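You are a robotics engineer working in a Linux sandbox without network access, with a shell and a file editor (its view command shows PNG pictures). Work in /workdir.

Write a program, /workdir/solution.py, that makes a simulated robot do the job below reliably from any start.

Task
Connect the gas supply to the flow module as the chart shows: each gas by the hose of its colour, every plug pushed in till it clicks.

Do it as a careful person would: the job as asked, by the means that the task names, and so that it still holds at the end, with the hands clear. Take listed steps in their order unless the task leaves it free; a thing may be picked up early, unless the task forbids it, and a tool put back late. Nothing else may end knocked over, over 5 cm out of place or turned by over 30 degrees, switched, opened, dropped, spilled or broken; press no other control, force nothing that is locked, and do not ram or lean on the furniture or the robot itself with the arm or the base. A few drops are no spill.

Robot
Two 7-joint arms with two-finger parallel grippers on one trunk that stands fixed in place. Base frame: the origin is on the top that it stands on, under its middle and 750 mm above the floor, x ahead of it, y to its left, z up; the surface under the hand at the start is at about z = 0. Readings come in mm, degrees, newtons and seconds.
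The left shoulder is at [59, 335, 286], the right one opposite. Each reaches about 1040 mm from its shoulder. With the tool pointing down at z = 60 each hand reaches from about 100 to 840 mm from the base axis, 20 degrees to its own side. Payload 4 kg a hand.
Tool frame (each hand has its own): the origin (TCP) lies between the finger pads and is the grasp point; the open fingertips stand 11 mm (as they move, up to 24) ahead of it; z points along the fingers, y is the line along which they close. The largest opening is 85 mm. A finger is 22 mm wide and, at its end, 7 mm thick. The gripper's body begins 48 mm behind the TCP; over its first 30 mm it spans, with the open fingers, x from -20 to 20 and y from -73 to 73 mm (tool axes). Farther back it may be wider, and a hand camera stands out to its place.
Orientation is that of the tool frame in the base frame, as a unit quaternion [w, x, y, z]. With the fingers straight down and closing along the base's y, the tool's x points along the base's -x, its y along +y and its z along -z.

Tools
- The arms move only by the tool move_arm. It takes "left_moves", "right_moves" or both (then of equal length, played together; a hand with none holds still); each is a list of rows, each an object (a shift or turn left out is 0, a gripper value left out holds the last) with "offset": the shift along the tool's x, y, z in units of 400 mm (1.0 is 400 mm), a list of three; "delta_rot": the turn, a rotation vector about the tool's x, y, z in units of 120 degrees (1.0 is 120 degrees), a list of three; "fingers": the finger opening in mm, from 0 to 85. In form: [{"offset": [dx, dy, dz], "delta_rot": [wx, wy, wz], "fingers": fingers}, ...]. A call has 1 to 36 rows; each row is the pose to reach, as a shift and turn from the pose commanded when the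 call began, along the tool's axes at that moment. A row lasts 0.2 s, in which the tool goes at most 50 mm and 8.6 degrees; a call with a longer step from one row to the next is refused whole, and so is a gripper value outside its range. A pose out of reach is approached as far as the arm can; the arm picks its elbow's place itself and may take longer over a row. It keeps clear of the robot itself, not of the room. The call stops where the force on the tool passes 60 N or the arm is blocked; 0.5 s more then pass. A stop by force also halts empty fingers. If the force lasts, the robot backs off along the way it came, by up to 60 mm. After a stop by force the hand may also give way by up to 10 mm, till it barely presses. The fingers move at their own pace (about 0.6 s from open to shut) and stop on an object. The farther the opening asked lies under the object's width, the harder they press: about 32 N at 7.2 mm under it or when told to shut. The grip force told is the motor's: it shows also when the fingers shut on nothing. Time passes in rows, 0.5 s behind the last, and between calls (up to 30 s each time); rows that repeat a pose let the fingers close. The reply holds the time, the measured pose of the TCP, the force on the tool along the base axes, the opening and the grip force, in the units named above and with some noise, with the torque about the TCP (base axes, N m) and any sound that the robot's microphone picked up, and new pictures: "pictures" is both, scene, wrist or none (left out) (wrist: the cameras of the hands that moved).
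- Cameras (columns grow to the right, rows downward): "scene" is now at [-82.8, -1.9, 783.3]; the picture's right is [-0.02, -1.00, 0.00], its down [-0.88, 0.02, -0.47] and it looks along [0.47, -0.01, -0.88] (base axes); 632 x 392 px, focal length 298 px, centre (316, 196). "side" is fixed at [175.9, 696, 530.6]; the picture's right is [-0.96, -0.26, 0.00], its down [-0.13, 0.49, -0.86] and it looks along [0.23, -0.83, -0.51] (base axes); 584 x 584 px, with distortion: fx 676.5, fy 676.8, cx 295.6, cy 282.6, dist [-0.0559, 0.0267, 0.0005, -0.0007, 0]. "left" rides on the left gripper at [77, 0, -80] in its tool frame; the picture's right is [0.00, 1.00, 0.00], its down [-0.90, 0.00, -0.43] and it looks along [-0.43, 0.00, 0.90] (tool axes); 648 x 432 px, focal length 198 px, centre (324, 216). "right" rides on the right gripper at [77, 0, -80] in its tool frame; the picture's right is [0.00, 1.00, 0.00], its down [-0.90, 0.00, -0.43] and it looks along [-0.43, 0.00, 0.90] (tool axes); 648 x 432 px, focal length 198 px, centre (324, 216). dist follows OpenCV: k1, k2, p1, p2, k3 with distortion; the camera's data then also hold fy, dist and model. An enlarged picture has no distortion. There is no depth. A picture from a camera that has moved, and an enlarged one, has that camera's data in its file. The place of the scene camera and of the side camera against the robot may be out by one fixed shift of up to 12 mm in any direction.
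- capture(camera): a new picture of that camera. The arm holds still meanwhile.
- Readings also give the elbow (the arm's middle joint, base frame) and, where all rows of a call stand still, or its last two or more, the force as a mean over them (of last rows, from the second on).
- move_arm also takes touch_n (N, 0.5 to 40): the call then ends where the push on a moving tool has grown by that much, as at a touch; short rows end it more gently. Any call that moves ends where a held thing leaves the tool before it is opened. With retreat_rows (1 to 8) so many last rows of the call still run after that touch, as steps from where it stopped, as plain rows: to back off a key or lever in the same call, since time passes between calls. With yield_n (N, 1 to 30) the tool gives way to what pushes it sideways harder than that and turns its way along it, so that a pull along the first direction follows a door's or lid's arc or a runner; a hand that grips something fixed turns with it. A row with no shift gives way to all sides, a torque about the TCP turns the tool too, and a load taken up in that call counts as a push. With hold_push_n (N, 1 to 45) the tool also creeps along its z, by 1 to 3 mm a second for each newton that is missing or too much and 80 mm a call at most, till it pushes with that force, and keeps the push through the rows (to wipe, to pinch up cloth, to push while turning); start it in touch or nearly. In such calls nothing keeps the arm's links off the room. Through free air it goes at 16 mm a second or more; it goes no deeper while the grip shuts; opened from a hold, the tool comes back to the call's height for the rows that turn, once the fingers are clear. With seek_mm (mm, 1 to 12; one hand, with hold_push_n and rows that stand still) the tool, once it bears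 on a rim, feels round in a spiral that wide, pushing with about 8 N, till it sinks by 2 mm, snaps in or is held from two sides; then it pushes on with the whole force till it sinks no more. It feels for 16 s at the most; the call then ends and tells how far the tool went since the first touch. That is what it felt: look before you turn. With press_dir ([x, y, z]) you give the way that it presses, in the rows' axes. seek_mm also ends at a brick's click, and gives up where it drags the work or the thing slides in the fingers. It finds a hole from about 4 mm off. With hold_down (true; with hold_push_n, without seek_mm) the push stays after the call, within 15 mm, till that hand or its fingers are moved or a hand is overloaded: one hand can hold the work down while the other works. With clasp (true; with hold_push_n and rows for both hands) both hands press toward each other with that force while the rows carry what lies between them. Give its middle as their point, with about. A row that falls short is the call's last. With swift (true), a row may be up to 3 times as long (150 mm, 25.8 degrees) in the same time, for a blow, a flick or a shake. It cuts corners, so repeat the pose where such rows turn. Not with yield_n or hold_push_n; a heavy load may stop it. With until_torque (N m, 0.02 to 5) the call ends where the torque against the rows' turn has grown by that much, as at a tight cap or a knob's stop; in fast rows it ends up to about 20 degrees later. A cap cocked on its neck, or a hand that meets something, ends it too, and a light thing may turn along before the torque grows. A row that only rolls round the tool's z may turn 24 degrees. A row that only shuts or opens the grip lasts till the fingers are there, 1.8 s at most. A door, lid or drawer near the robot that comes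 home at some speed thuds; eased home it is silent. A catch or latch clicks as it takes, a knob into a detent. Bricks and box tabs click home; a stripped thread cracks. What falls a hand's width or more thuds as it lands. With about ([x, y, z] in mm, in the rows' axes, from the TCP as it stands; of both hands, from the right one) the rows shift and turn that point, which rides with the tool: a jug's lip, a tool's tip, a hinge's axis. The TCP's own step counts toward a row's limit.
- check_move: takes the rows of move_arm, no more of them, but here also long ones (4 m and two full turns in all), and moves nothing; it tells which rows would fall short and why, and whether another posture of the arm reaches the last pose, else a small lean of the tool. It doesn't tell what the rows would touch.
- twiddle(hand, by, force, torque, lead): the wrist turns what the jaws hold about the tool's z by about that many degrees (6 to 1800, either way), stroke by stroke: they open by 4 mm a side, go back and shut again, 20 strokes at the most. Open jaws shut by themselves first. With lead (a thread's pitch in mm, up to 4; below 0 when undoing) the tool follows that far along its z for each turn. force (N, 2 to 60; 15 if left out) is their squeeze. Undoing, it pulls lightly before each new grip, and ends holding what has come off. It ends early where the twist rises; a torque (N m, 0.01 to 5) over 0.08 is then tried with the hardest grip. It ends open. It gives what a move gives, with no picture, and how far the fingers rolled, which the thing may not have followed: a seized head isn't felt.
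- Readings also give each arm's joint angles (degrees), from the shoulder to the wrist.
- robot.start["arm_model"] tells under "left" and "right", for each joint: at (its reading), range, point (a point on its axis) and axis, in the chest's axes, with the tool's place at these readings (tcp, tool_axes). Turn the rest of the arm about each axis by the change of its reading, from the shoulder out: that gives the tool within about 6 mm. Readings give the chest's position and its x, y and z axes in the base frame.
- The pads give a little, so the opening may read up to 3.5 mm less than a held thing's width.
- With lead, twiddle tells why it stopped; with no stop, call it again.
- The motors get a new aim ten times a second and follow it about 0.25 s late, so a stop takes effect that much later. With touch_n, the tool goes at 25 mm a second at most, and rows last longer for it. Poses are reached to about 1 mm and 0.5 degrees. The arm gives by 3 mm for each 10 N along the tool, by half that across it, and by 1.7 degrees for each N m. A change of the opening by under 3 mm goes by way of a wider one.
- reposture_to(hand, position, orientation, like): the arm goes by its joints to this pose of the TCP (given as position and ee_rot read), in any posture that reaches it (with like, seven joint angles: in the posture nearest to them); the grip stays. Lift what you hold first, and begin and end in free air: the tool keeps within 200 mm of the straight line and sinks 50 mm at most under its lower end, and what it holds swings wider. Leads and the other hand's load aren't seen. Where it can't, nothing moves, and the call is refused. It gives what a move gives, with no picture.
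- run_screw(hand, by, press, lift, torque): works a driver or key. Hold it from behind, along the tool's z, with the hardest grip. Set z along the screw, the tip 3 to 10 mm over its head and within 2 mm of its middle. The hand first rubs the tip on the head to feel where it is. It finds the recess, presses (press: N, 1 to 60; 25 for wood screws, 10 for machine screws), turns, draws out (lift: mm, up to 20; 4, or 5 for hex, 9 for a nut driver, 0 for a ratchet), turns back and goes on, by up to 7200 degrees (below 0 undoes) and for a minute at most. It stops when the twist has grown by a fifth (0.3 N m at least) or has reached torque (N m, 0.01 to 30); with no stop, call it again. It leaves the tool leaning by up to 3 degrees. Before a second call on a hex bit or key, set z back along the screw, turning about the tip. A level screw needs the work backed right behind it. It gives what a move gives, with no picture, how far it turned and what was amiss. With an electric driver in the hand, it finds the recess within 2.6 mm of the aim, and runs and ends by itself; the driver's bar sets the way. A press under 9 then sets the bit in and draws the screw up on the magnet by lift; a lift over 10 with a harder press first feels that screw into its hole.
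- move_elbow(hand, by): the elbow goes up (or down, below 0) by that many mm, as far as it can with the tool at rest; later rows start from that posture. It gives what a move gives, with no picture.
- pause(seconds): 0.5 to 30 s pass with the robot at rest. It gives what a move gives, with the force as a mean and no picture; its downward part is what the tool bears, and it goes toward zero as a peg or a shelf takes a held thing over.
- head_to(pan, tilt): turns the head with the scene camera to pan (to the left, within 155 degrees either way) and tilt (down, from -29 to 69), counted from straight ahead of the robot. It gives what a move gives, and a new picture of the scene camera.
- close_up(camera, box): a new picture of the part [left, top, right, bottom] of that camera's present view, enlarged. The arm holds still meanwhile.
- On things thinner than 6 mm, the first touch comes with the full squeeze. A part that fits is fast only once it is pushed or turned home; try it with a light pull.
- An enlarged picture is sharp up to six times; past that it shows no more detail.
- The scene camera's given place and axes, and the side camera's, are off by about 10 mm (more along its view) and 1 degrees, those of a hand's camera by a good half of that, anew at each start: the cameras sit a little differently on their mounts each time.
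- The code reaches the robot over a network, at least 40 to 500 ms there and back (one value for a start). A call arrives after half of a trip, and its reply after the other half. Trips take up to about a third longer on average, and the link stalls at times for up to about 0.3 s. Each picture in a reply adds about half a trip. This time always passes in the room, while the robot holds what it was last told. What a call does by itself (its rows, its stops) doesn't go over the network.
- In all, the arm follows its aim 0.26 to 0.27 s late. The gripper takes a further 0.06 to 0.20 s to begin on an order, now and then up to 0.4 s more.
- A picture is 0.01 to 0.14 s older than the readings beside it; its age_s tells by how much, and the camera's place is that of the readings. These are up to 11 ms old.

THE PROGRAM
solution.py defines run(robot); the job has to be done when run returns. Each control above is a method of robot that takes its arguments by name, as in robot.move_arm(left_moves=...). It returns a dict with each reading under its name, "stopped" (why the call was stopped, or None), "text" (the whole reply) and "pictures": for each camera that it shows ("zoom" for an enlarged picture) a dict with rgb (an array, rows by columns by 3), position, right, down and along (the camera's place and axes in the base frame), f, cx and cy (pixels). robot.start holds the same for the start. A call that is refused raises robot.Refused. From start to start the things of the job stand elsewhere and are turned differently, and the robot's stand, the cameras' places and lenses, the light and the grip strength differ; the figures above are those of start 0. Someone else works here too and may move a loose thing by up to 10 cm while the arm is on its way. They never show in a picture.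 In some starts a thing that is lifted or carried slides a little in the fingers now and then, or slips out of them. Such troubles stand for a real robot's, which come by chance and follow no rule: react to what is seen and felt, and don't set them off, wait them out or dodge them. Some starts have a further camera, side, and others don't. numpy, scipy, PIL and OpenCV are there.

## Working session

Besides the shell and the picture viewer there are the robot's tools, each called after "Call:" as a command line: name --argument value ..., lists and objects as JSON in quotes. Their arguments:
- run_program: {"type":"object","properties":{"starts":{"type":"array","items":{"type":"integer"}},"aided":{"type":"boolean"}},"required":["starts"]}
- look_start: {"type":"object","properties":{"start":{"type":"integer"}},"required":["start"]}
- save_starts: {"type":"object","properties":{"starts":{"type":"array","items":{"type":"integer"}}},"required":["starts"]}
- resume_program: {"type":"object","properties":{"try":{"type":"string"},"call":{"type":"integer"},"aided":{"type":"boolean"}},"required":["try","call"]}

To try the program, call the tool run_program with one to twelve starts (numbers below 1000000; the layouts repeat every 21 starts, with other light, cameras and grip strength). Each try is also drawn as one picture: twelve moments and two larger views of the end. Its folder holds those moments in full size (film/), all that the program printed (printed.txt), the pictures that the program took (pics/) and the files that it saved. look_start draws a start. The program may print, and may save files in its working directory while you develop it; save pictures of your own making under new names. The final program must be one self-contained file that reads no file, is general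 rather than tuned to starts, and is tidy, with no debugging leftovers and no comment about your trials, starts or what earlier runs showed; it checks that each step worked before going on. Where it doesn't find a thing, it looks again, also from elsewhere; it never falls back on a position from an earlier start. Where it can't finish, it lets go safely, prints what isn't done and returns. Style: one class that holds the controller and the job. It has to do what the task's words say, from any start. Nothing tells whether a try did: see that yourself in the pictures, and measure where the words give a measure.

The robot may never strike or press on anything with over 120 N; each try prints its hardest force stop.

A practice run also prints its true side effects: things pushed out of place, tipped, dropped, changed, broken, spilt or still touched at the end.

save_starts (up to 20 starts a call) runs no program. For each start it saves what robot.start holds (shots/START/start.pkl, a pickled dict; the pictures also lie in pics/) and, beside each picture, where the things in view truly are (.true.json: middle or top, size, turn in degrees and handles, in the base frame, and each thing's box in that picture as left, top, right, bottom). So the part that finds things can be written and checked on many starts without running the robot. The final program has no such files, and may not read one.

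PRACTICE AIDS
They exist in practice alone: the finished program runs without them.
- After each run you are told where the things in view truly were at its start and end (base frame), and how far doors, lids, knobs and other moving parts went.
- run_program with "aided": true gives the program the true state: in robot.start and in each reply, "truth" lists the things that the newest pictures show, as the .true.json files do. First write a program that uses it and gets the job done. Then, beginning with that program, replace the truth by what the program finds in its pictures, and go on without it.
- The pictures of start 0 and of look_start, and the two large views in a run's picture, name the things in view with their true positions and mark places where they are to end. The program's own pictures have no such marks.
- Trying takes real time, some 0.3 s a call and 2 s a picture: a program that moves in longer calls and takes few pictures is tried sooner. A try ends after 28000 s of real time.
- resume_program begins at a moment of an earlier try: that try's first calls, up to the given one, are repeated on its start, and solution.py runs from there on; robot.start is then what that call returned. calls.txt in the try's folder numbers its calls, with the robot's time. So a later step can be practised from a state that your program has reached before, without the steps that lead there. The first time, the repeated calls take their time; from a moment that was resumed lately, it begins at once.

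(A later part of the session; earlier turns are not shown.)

View /tmp/a.png

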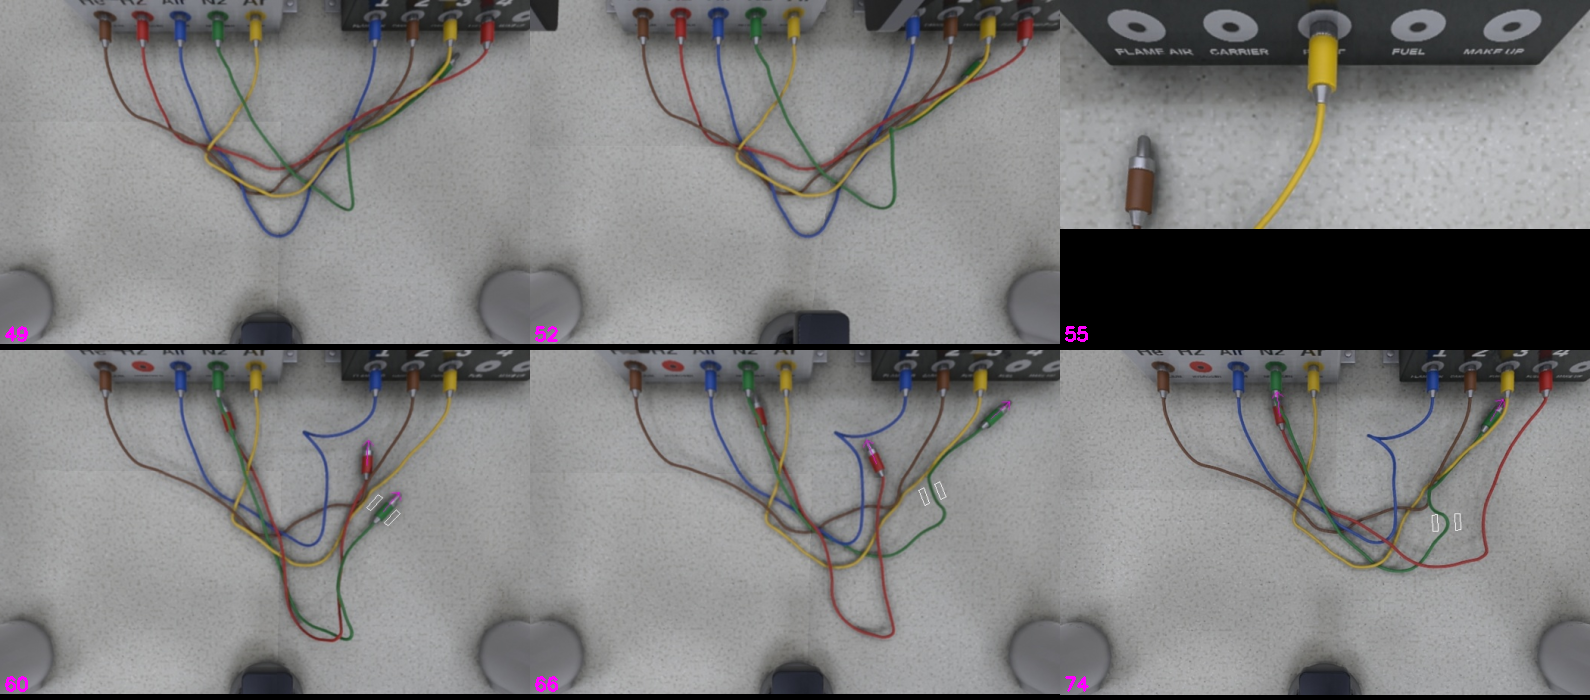

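```bash
cd /workdir/dev; wc main.py; cat main.py | sed -n 1,420p
```

```text
  973  6356 51073 main.py
"""Connect the gas supply to the flow module with the coloured hoses, as the chart shows.

Lengths are in mm and angles in degrees, in the robot's base frame. A tool pose is the array
[x, y, z, yaw, tilt, roll]. At zero angles the fingers point down and the hand's camera is on the
robot's side of them; tilt leans the fingertips forward, away from the camera.
"""
from types import SimpleNamespace

import cv2
import numpy as np
from scipy import ndimage
from scipy.optimize import least_squares, linear_sum_assignment
from scipy.spatial.transform import Rotation

HANDS = ('left', 'right')
SIDE = {'left': 1, 'right': -1}
PARKED = {'left': np.array([360., 500., 340., 95., -15., 0.]),
          'right': np.array([360., -500., 340., -95., -15., 0.])}
SHOULDER = {'left': np.array([60., 332., 286.]), 'right': np.array([60., -332., 286.])}
UPPER_ARM, FOREARM, WRIST_TO_TCP, ELBOW_SWING = 420.8, 314.4, 309.5, 33.
MAST_RADIUS, ARM_BASE_RADIUS = 62., 75.
FINGERTIP, PAD_HALF_WIDTH = 23.6, 11.
GRIP_TILT, CARRY_HEIGHT, PUSH = 12., 75., 20.

# Hue and saturation of the five colours, with the bench top taken as neutral.
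COLOURS = {'brown': (19, .46), 'red': (0, .63), 'blue': (225, .65), 'green': (135, .5),
           'yellow': (48, .72)}

# The two boxes: a row of five ringed sockets on each front face.
SOCKET_HEIGHT, SOCKET_PITCH, RING_RADIUS = 40., 46., 13.
BOX_HEIGHT, CHART_SETBACK = 100., 80.

# A plug, measured along its axis from the middle of its coloured sleeve.
PLUG_RADIUS, SLEEVE_RADIUS, CONE_RADIUS, HOSE_RADIUS = 7., 6.7, 4.55, 2.
SLEEVE_END, HOSE_START, COLLAR_END, PIN_END = 11.4, 19., 18.5, 33.
HOSE_LENGTH = 560.

# The figures 1 to 5 in the chart's type: nine rows of ink, from 0 to 9.
DIGITS = ('014999 899998 538998 018997 018997 029997 039996 039995 049994',
          '069982 598798 795399 452597 002992 029930 299300 899774 999995',
          '169983 698799 563299 004996 004994 341598 992598 997895 389950',
          '007997 019997 059796 087695 394695 791794 998998 666997 000892',
          '499998 598665 596430 699996 463498 331498 993597 997895 389960')


def tool_axes(pose):
    """The tool's axes (as columns) for one pose or a stack of them."""
    angles = np.asarray(pose, float)[..., 3:] * [1, -1, 1]
    return Rotation.from_euler('ZYX', angles, degrees=True).as_matrix() * [-1, 1, -1]


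def heading(yaw):
    """The level unit vector(s) that point along a yaw angle."""
    yaw = np.radians(yaw)
    return np.stack([np.cos(yaw), np.sin(yaw), np.zeros_like(yaw)], -1)


def wrap(angle):
    return (angle + 180) % 360 - 180


def grid(*axes):
    """All combinations of the given values, one to a row."""
    return np.stack(np.meshgrid(*axes, indexing='ij'), -1).reshape(-1, len(axes)).astype(float)


def project(view, points):
    local = (np.asarray(points, float) - view.eye) @ view.axes
    return view.centre + view.f * local[..., :2] / np.maximum(local[..., 2:], 1e-3)


def lookup(image, pixels, outside=0.):
    """Interpolated values of an image at any array of pixel places."""
    flat = np.clip(pixels.reshape(-1, 2) - .5, -1e4, 1e4).astype(np.float32)
    count = len(flat)
    padded = np.resize(flat, (count // 512 + 1, 512, 2))
    values = cv2.remap(image, padded, None, cv2.INTER_LINEAR, borderValue=(outside,) * 4)
    return values.reshape((-1,) + image.shape[2:])[:count].reshape(pixels.shape[:-1] + image.shape[2:])


def sample(view, image, points, outside=0.):
    return lookup(image, project(view, points), outside)


def remounted(view, fix):
    """The view with its camera shifted by fix[:3] and turned by fix[3:], in the camera's axes."""
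    moved = SimpleNamespace(**vars(view))
    moved.eye = view.eye + view.axes @ fix[:3]
    moved.axes = view.axes @ Rotation.from_rotvec(fix[3:], degrees=True).as_matrix()
    return moved


def tints(image):
    """How much (0 to 1) each pixel of a white-balanced image shows of each of the colours."""
    hue, saturation, value = cv2.split(cv2.cvtColor(image.astype(np.float32), cv2.COLOR_RGB2HSV))
    off = np.stack([np.abs(wrap(hue - h)) for h, _ in COLOURS.values()])
    nearest = off.argmin(0)
    clear = np.clip((saturation * value - .03) / .04, 0, 1) * (off.min(0) < 30)
    return {colour: (np.clip((saturation / full - .3) / .4, 0, 1) * clear * (nearest == k)).astype(np.float32)
            for k, (colour, (_, full)) in enumerate(COLOURS.items())}


def socket_row(box):
    """The five sockets, from left to right, of a box given as [x, y, z, yaw] of the middle one."""
    return box[:3] + np.outer(2 - np.arange(5), SOCKET_PITCH * heading(box[3] + 90))


def find_boxes(view):
    """Both rows of ringed sockets in one view, as [supply, flow module]; None if they don't show."""
    xs, ys = np.arange(300., 640., 2.), np.arange(-520., 520., 2.)
    centres = grid(xs, ys, [SOCKET_HEIGHT])
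    turn = np.linspace(0, 2 * np.pi, 12, endpoint=False)
    spokes = np.stack([0 * turn, np.cos(turn), np.sin(turn)], -1)
    image = np.log(view.image + 12)
    ring, around = (sample(view, image, centres[:, None] + radius * spokes) for radius in (9, 16.5))
    step = ring - around
    mean_step = step.mean(1, keepdims=True)
    size = np.linalg.norm(mean_step, axis=2)
    weakest = np.sort((step * mean_step).sum(2) / (size + 1e-6), 1)[:, 1]
    mottle = np.linalg.norm(ring - ring.mean(1, keepdims=True), axis=2).mean(1)
    hole = (ring.mean(1) - sample(view, image, centres)).max(1)
    score = np.clip(np.minimum(weakest - mottle, 2 * hole), 0, .6).reshape(len(xs), len(ys))
    score = ndimage.maximum_filter(score, (2, 3)).astype(np.float32)
    rows = grid(xs, ys, [SOCKET_HEIGHT], np.arange(-24., 25., 2.))
    rows = rows[np.repeat(score.ravel() > .1, 25)]
    if not len(rows):
        return None
    places = rows[:, None, :2] + (2 - np.arange(5))[:, None] * SOCKET_PITCH * heading(rows[:, None, 3] + 90)[..., :2]
    each = lookup(score, ((places - [xs[0], ys[0]]) / 2 + .5)[..., ::-1])
    merit = each.mean(1) + np.sort(each, 1)[:, 1] - 1e-3 * np.abs(rows[:, 3])
    boxes = []
    for _ in range(2):
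        best = merit.argmax()
        if merit[best] < .3:
            return None
        boxes.append(rows[best])
        merit[np.linalg.norm(rows[:, :2] - rows[best, :2], axis=1) < 5 * SOCKET_PITCH] = 0
    return np.array(sorted(boxes, key=lambda box: -np.ptp(ring_colours(view, box), axis=1).mean()))


def ring_colours(view, box):
    """The colours of a box's five rings, each as a share of the ring's brightness."""
    spokes = grid([0], [-6.5, 6.5], [-6.5, 6.5])
    colours = np.median(sample(view, view.image, socket_row(box)[:, None] + spokes), 1)
    return colours / (colours.max(1, keepdims=True) + 1)


def ring_pixel(view, centre, yaw):
    """The exact pixel of a ring's middle, from its outer edge; None unless the whole ring shows."""
    turn = np.linspace(0, 2 * np.pi, 48, endpoint=False)
    across, up = heading(yaw + 90), np.array([0, 0, 1.])
    spokes = np.outer(np.cos(turn), across) + np.outer(np.sin(turn), up)
    terms = np.stack([np.cos(turn), np.sin(turn), turn * 0 + 1, np.cos(2 * turn), np.sin(2 * turn)], 1)
    for span in (6, 4, 2):
        radii = RING_RADIUS + np.arange(-span, span, .1)
        profiles = sample(view, view.image, centre + spokes[:, None] * radii[:, None], np.nan)
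        if np.isnan(profiles).any():
            return None
        slopes = np.linalg.norm(ndimage.gaussian_filter1d(profiles, 4, 1, order=1, mode='nearest'), axis=2)
        edge = radii[slopes.argmax(1)]
        weights = np.ones(len(turn))
        for _ in range(8):
            fit = np.linalg.lstsq(terms * weights[:, None], edge * weights, rcond=None)[0]
            misfit = edge - terms @ fit
            weights = 1 / np.hypot(1, misfit / .3)
        centre = centre + fit[0] * across + fit[1] * up
    whole = (np.abs(misfit) < .5).mean() > .9 and abs(fit[2] - RING_RADIUS) < .9
    return project(view, centre) if whole else None


def adjust(views, boxes):
    """The camera's mounting error and the boxes' places that agree best with the rings in the views."""
    guess = np.concatenate([np.zeros(6), boxes.ravel()])

    def sockets(values):
        return np.concatenate([socket_row(box) for box in values[6:].reshape(2, 4)])

    def misfit(values, sightings):
        places = sockets(values)
        errors = [(project(remounted(view, values[:6]), places[found]) - pixels).ravel() * 200 / view.f
                  for view, found, pixels in sightings]
        leash = np.concatenate([values[:3] / 8, values[3:6], values[[8, 12]] - SOCKET_HEIGHT])
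        return np.concatenate(errors + [.1 * leash])

    for _ in range(3):
        sightings = []
        for view in views:
            seen = remounted(view, guess[:6])
            pixels = [ring_pixel(seen, place, guess[9 + 4 * (k // 5)]) for k, place in enumerate(sockets(guess))]
            found = [k for k, pixel in enumerate(pixels) if pixel is not None]
            if found:
                sightings.append((view, found, np.array([pixels[k] for k in found])))
        if not sightings:
            break
        fit = least_squares(misfit, guess, args=(sightings,), loss='soft_l1', f_scale=.3)
        guess = fit.x
    enough = sum(len(found) > 1 for _, found, _ in sightings) >= 4
    return guess[:6], guess[6:].reshape(2, 4), np.sqrt(np.mean(fit.fun ** 2)) if enough else np.inf


def chart_bars(view):
    """The pixel boxes (left, top, width, height) of the chart's coloured bars; None unless all show."""
    image = cv2.GaussianBlur(view.image, (0, 0), 1)
    bars = {}
    for colour, tint in tints(image / np.median(image, (0, 1))).items():
        solid = cv2.morphologyEx((tint > .5).astype(np.uint8), cv2.MORPH_OPEN, np.ones((3, 3)))
        blobs = [blob for blob in cv2.connectedComponentsWithStats(solid)[2][1:]
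                 if 2.5 < blob[2] / blob[3] < 8 and blob[4] > .4 * blob[2] * blob[3]]
        if not blobs:
            return None
        bars[colour] = max(blobs, key=lambda blob: blob[4])[:4]
    boxes = np.array(list(bars.values()))
    stacked = max(np.ptp(boxes[:, 0]), np.ptp(boxes[:, 2])) < .4 * np.median(boxes[:, 2])
    return bars if stacked else None


def digit_beside(view, bar):
    """The dark figure right of a chart bar, as a 9 by 6 picture of its ink."""
    left, top, width, height = bar
    middle = top + height // 2
    patch = view.image[max(middle - width // 4, 0):middle + width // 4, left + width + 2:left + width * 7 // 5].mean(2)
    if patch.size < 50:
        return None
    ink = np.clip((np.percentile(patch, 80) - patch) / (np.percentile(patch, 80) - patch.min() + 1), 0, 1)
    blobs = cv2.connectedComponentsWithStats((ink > .5).astype(np.uint8))[2][1:]
    if not len(blobs):
        return None
    x, y, w, h, _ = max(blobs, key=lambda blob: blob[3])
    return cv2.resize(ink[y:y + h, x:x + w], (6, 9), interpolation=cv2.INTER_AREA)


def chart_numbers(view):
    """The flow module's inlet number for each colour as the chart gives it; None if it can't be read."""
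    bars = chart_bars(view)
    figures = [digit_beside(view, bar) for bar in (bars or {}).values()]
    if not figures or any(figure is None for figure in figures):
        return None
    shapes = [[int(ink) for ink in digit.replace(' ', '')] for digit in DIGITS]
    likeness = np.corrcoef([figure.ravel() for figure in figures], shapes)[:5, 5:]
    rows, numbers = linear_sum_assignment(-likeness)
    if likeness[rows, numbers].min() < .6:
        return None
    return {colour: int(number) + 1 for colour, number in zip(bars, numbers)}


def top_view(views, low, high, scale):
    """Views from one place merged into a map of the bench between two corners, scale mm to the pixel."""
    eye = views[0].eye
    xs, ys = (np.arange(high[k] - scale / 2, low[k], -scale) for k in (0, 1))
    points = grid(xs, ys, [PLUG_RADIUS]).reshape(len(xs), len(ys), 3)
    image = np.full(points.shape, np.nan, np.float32)
    for view in views:
        part = sample(view, view.image, points, np.nan)
        white = np.nanmedian(part[::3, ::3], (0, 1))
        image = np.where(np.isnan(image), part / white, image)
    image = np.nan_to_num(image, nan=1.)
    light = np.log(image.mean(2) + .1)
    fine = light - cv2.GaussianBlur(light, (0, 0), 3 / scale)
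    top = SimpleNamespace(image=image, white=white, eye=eye, scale=scale, points=points,
                          axes=np.array([[0., -1, 0], [-1, 0, 0], [0, 0, -1]]),
                          f=(eye[2] - PLUG_RADIUS) / scale, centre=(np.array(high) - eye[:2])[::-1] / scale,
                          tint=tints(cv2.GaussianBlur(image, (0, 0), .6)),
                          glint=np.clip(cv2.GaussianBlur(np.abs(fine), (0, 0), 1.2 / scale) / .2, 0, 1))
    top.coloured = sum(top.tint.values())
    return top


def on_top(along, across, radius):
    """Points (along, across, up) on the upper side of a round part of the plug."""
    points = grid(along, across, [0])
    points[:, 2] = np.sqrt(np.maximum(radius ** 2 - points[:, 1] ** 2, 0))
    return points


def plug_likeness(top, colour, poses):
    """How well a level plug of this colour matches the map at each pose [x, y, z, yaw]."""
    ahead, beside = heading(poses[:, 3])[:, None], heading(poses[:, 3] + 90)[:, None]

    def values(image, part):
        points = poses[:, None, :3] + part[:, :1] * ahead + part[:, 1:2] * beside + part[:, 2:] * [0, 0, 1]
        return sample(top, image, points)

    tint = top.tint[colour]
    sleeve = on_top(np.linspace(-10, 10, 7), np.linspace(-5.8, 5.8, 5), PLUG_RADIUS)
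    front = np.concatenate([on_top([13.5, 17], [-4.5, 0, 4.5], PLUG_RADIUS), on_top([23, 27, 31], [0], 3.5)])
    back = np.concatenate([on_top([-14, -17], [0], 4), grid([-14.5], [-5.5, 5.5], [0])])
    own = values(tint, sleeve).mean(1)
    hidden = values(top.coloured, sleeve).mean(1) - own
    hose = values(tint, grid([-22, -25, -28], [-2.5, 0, 2.5], [0])).reshape(-1, 3, 3).max(2).mean(1)
    shine = values(top.glint, front) * (1 - values(top.coloured, front))
    return (own + .4 * hidden + .3 * hose + .4 * shine.mean(1)
            - .6 * values(tint, grid(np.linspace(-10, 10, 5), [-9.5, 9.5], [0])).mean(1)
            - .6 * values(tint, front).mean(1) - .3 * values(tint, back).mean(1))


def fit_plug(top, colour, place):
    """The plug of this colour that best explains the map near a place, with its sleeve's middle as centre."""
    poses = grid([-5, 0, 5], [-5, 0, 5], [0], np.arange(0, 360, 15)) + [*place, 0]
    likeness = plug_likeness(top, colour, poses)
    first = poses[likeness.argmax()]
    turned = np.abs(wrap(poses[:, 3] - first[3])) > 90
    fits = []
    for pose in (first, poses[turned][likeness[turned].argmax()]):
        for shift, turn in ((2, 6), (1, 3), (.4, 1.2)):
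            steps = np.arange(-2, 3)
            near = pose + grid(shift * steps, shift * steps, [0], turn * steps)
            values = plug_likeness(top, colour, near)
            pose = near[values.argmax()]
        fits.append((values.max(), pose))
    (score, pose), (other, _) = sorted(fits, key=lambda fit: -fit[0])
    return SimpleNamespace(colour=colour, centre=pose[:3], yaw=wrap(pose[3]), score=score, margin=score - other)


def find_plugs(top, colour, ignored):
    """The plugs of one colour on the map, best match first, but for any that show at the ignored places."""
    mass, surround = (cv2.GaussianBlur(top.tint[colour], (0, 0), size / top.scale) for size in (4.5, 14))
    peaks = (mass == ndimage.maximum_filter(mass, int(12 / top.scale))) & (mass > .38) & (mass - surround > .2)
    plugs = []
    for place in top.points[peaks][np.argsort((surround - mass)[peaks])][:8]:
        known = [plug.centre for plug in plugs] + list(ignored)
        if any(np.linalg.norm(project(top, place) - project(top, other)) * top.scale < 13 for other in known):
            continue
        plug = fit_plug(top, colour, place)
        if plug.score > 1.05 and all(np.linalg.norm(plug.centre - other.centre) > 12 for other in plugs):
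            plugs.append(plug)
    return sorted(plugs, key=lambda plug: -plug.score)


def trace_hose(top, plug, steps=40):
    """Points [x, y, z, yaw] every 5 mm along a plug's hose, from the plug on, as far as it shows."""
    tint = cv2.GaussianBlur(top.tint[plug.colour], (0, 0), 1.2 / top.scale)
    evidence = np.maximum(tint, .4 * top.coloured)
    start = plug.centre - HOSE_START * heading(plug.yaw)
    paths, merit = np.array([[[*start, plug.yaw + 180]]]), np.zeros(1)
    bends = np.arange(-27., 28., 4.5)
    for k in range(steps):
        ends = np.repeat(paths[:, -1], len(bends), 0)
        ends[:, 3] += np.tile(bends, len(paths))
        ends[:, :3] += 5 * heading(ends[:, 3])
        ends[:, 2] = max(HOSE_RADIUS, PLUG_RADIUS - .5 * k)
        gain = np.repeat(merit, len(bends)) + sample(top, evidence, ends[:, :3]) - np.tile(bends / 45, len(paths)) ** 2
        order = np.argsort(-gain)
        distinct = np.unique(np.round(ends[order] / [1.5, 1.5, 1, 9]), axis=0, return_index=True)[1]
        keep = order[np.sort(distinct)[:40]]
        paths, merit = np.concatenate([paths[keep // len(bends)], ends[keep, None]], 1), gain[keep]
    hose = paths[0]
    lost = np.flatnonzero(np.convolve(sample(top, evidence, hose[:, :3]), np.ones(3) / 3, 'valid') < .2)
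    return hose[:max(lost[0], 1)] if len(lost) else hose


def free_room(top, plugs):
    """For each pixel of the map, the distance in mm to the nearest hose or plug."""
    taken = (top.coloured > .45).astype(np.uint8)
    for plug in plugs:
        for end, radius in ((COLLAR_END - 5, 6), (PIN_END - 3, 3.5), (4 - HOSE_START, 4)):
            line = project(top, [plug.centre, plug.centre + end * heading(plug.yaw)]).astype(int).tolist()
            cv2.line(taken, *line, 1, int(2 * radius / top.scale))
    return cv2.distanceTransform(1 - taken, cv2.DIST_L2, 3) * top.scale


def socket_gap(top, colour, socket, yaw):
    """How far the plug of this colour stands out from being home in a socket; None if it isn't in it."""
    gaps = np.arange(-3, 14, .2)
    centres = socket - (COLLAR_END + gaps)[:, None] * heading(yaw)
    axes = np.stack([heading(yaw), heading(yaw + 90), [0, 0, 1]])

    def tint(along, across, radius=PLUG_RADIUS):
        return sample(top, top.tint[colour], centres[:, None] + on_top(along, across, radius) @ axes).mean(1)

    across = [-3, -1.5, 0, 1.5, 3]
    sleeve = tint(np.linspace(-9, 9, 7), [-4.5, -2, 0, 2, 4.5])
    front = tint(SLEEVE_END - np.array([.4, 1, 2]), across) - tint(SLEEVE_END + np.array([.4, 1, 2]), across)
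    back = tint([.4 - SLEEVE_END, 1 - SLEEVE_END], across) - tint([-13, -14.5, -16], [-2, 0, 2], 4)
    match = sleeve + front + .5 * back
    best = match.argmax()
    return gaps[best] if sleeve[best] > .6 and match[best] > 1 else None


def sleeve_edges(margin):
    """Points (along, across, up) just inside and just outside those edges of the sleeve that show from behind."""
    def arc(along, radius, angles):
        points = grid(along, np.radians(angles))
        return np.stack([points[:, 0], radius * np.sin(points[:, 1]), radius * np.cos(points[:, 1])], 1)

    upper, lower = np.linspace(-60, 60, 11), [-132, -122, -112, -102, -95, 95, 102, 112, 122, 132]
    return [np.concatenate([arc([SLEEVE_END + 1.5 * out], SLEEVE_RADIUS, upper), arc([-SLEEVE_END], CONE_RADIUS - out, upper),
                            arc([-SLEEVE_END], SLEEVE_RADIUS + out, lower)]) for out in (-margin, margin)]


def fit_hold(view, colour, expected):
    """How a plug sits in the fingers, from a white-balanced view in the tool's frame; None if not properly.

    A hold is [x, y, z, tilt]: the sleeve's middle in the tool's frame, and the tilt that sets the plug level.
    """
    tint = tints(cv2.GaussianBlur(view.image, (0, 0), 1.5))

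    def seen(image, holds, part):
        tilt = np.radians(holds[:, 3])
        sin, cos, zero = np.sin(tilt), np.cos(tilt), 0 * tilt
        axes = np.array([[-cos, zero, sin], [zero, zero + 1, zero], [-sin, zero, -cos]]).transpose(2, 0, 1)
        return sample(view, image, holds[:, None, :3] + part @ axes).mean(1)

    body = on_top(np.linspace(-9, 9, 7), [-4, 0, 4], PLUG_RADIUS)
    sight = np.append(expected[:3] - view.eye, 0) / np.linalg.norm(expected[:3] - view.eye)
    moves = np.array([sight, [0, 1, 0, 0], [sight[2], 0, -sight[0], 0], [0, 0, 0, 1]])
    near = np.arange(-3, 4)
    hold = expected
    for margin, steps in ((.9, ([-3, 0, 3], [-2, -1, 0, 1, 2], np.arange(-9, 9, .6), np.arange(-24, 25, 3))),
                          (.5, (near, .25 * near, .25 * near, near)), (.25, (.4 * near, .08 * near, .08 * near, .4 * near))):
        holds = hold + grid(*steps) @ moves
        inside, outside = (seen(tint[colour], holds, part) for part in sleeve_edges(margin))
        match = inside - outside + .5 * seen(tint[colour], holds, body)
        best = (match - .008 * (holds[:, 2] - expected[2]) ** 2 - .002 * np.abs(holds[:, 3] - expected[3])).argmax()
        hold = holds[best]
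    foreign = seen(sum(tint.values()) - tint[colour], hold[None], on_top(np.arange(-10, 18), [-3, 3], PLUG_RADIUS))
    return hold if match[best] > .75 and foreign[0] < .2 else None


def carrying(hold, centre, yaw):
    """The tool pose that puts a held plug level, with its sleeve's middle at a point."""
```

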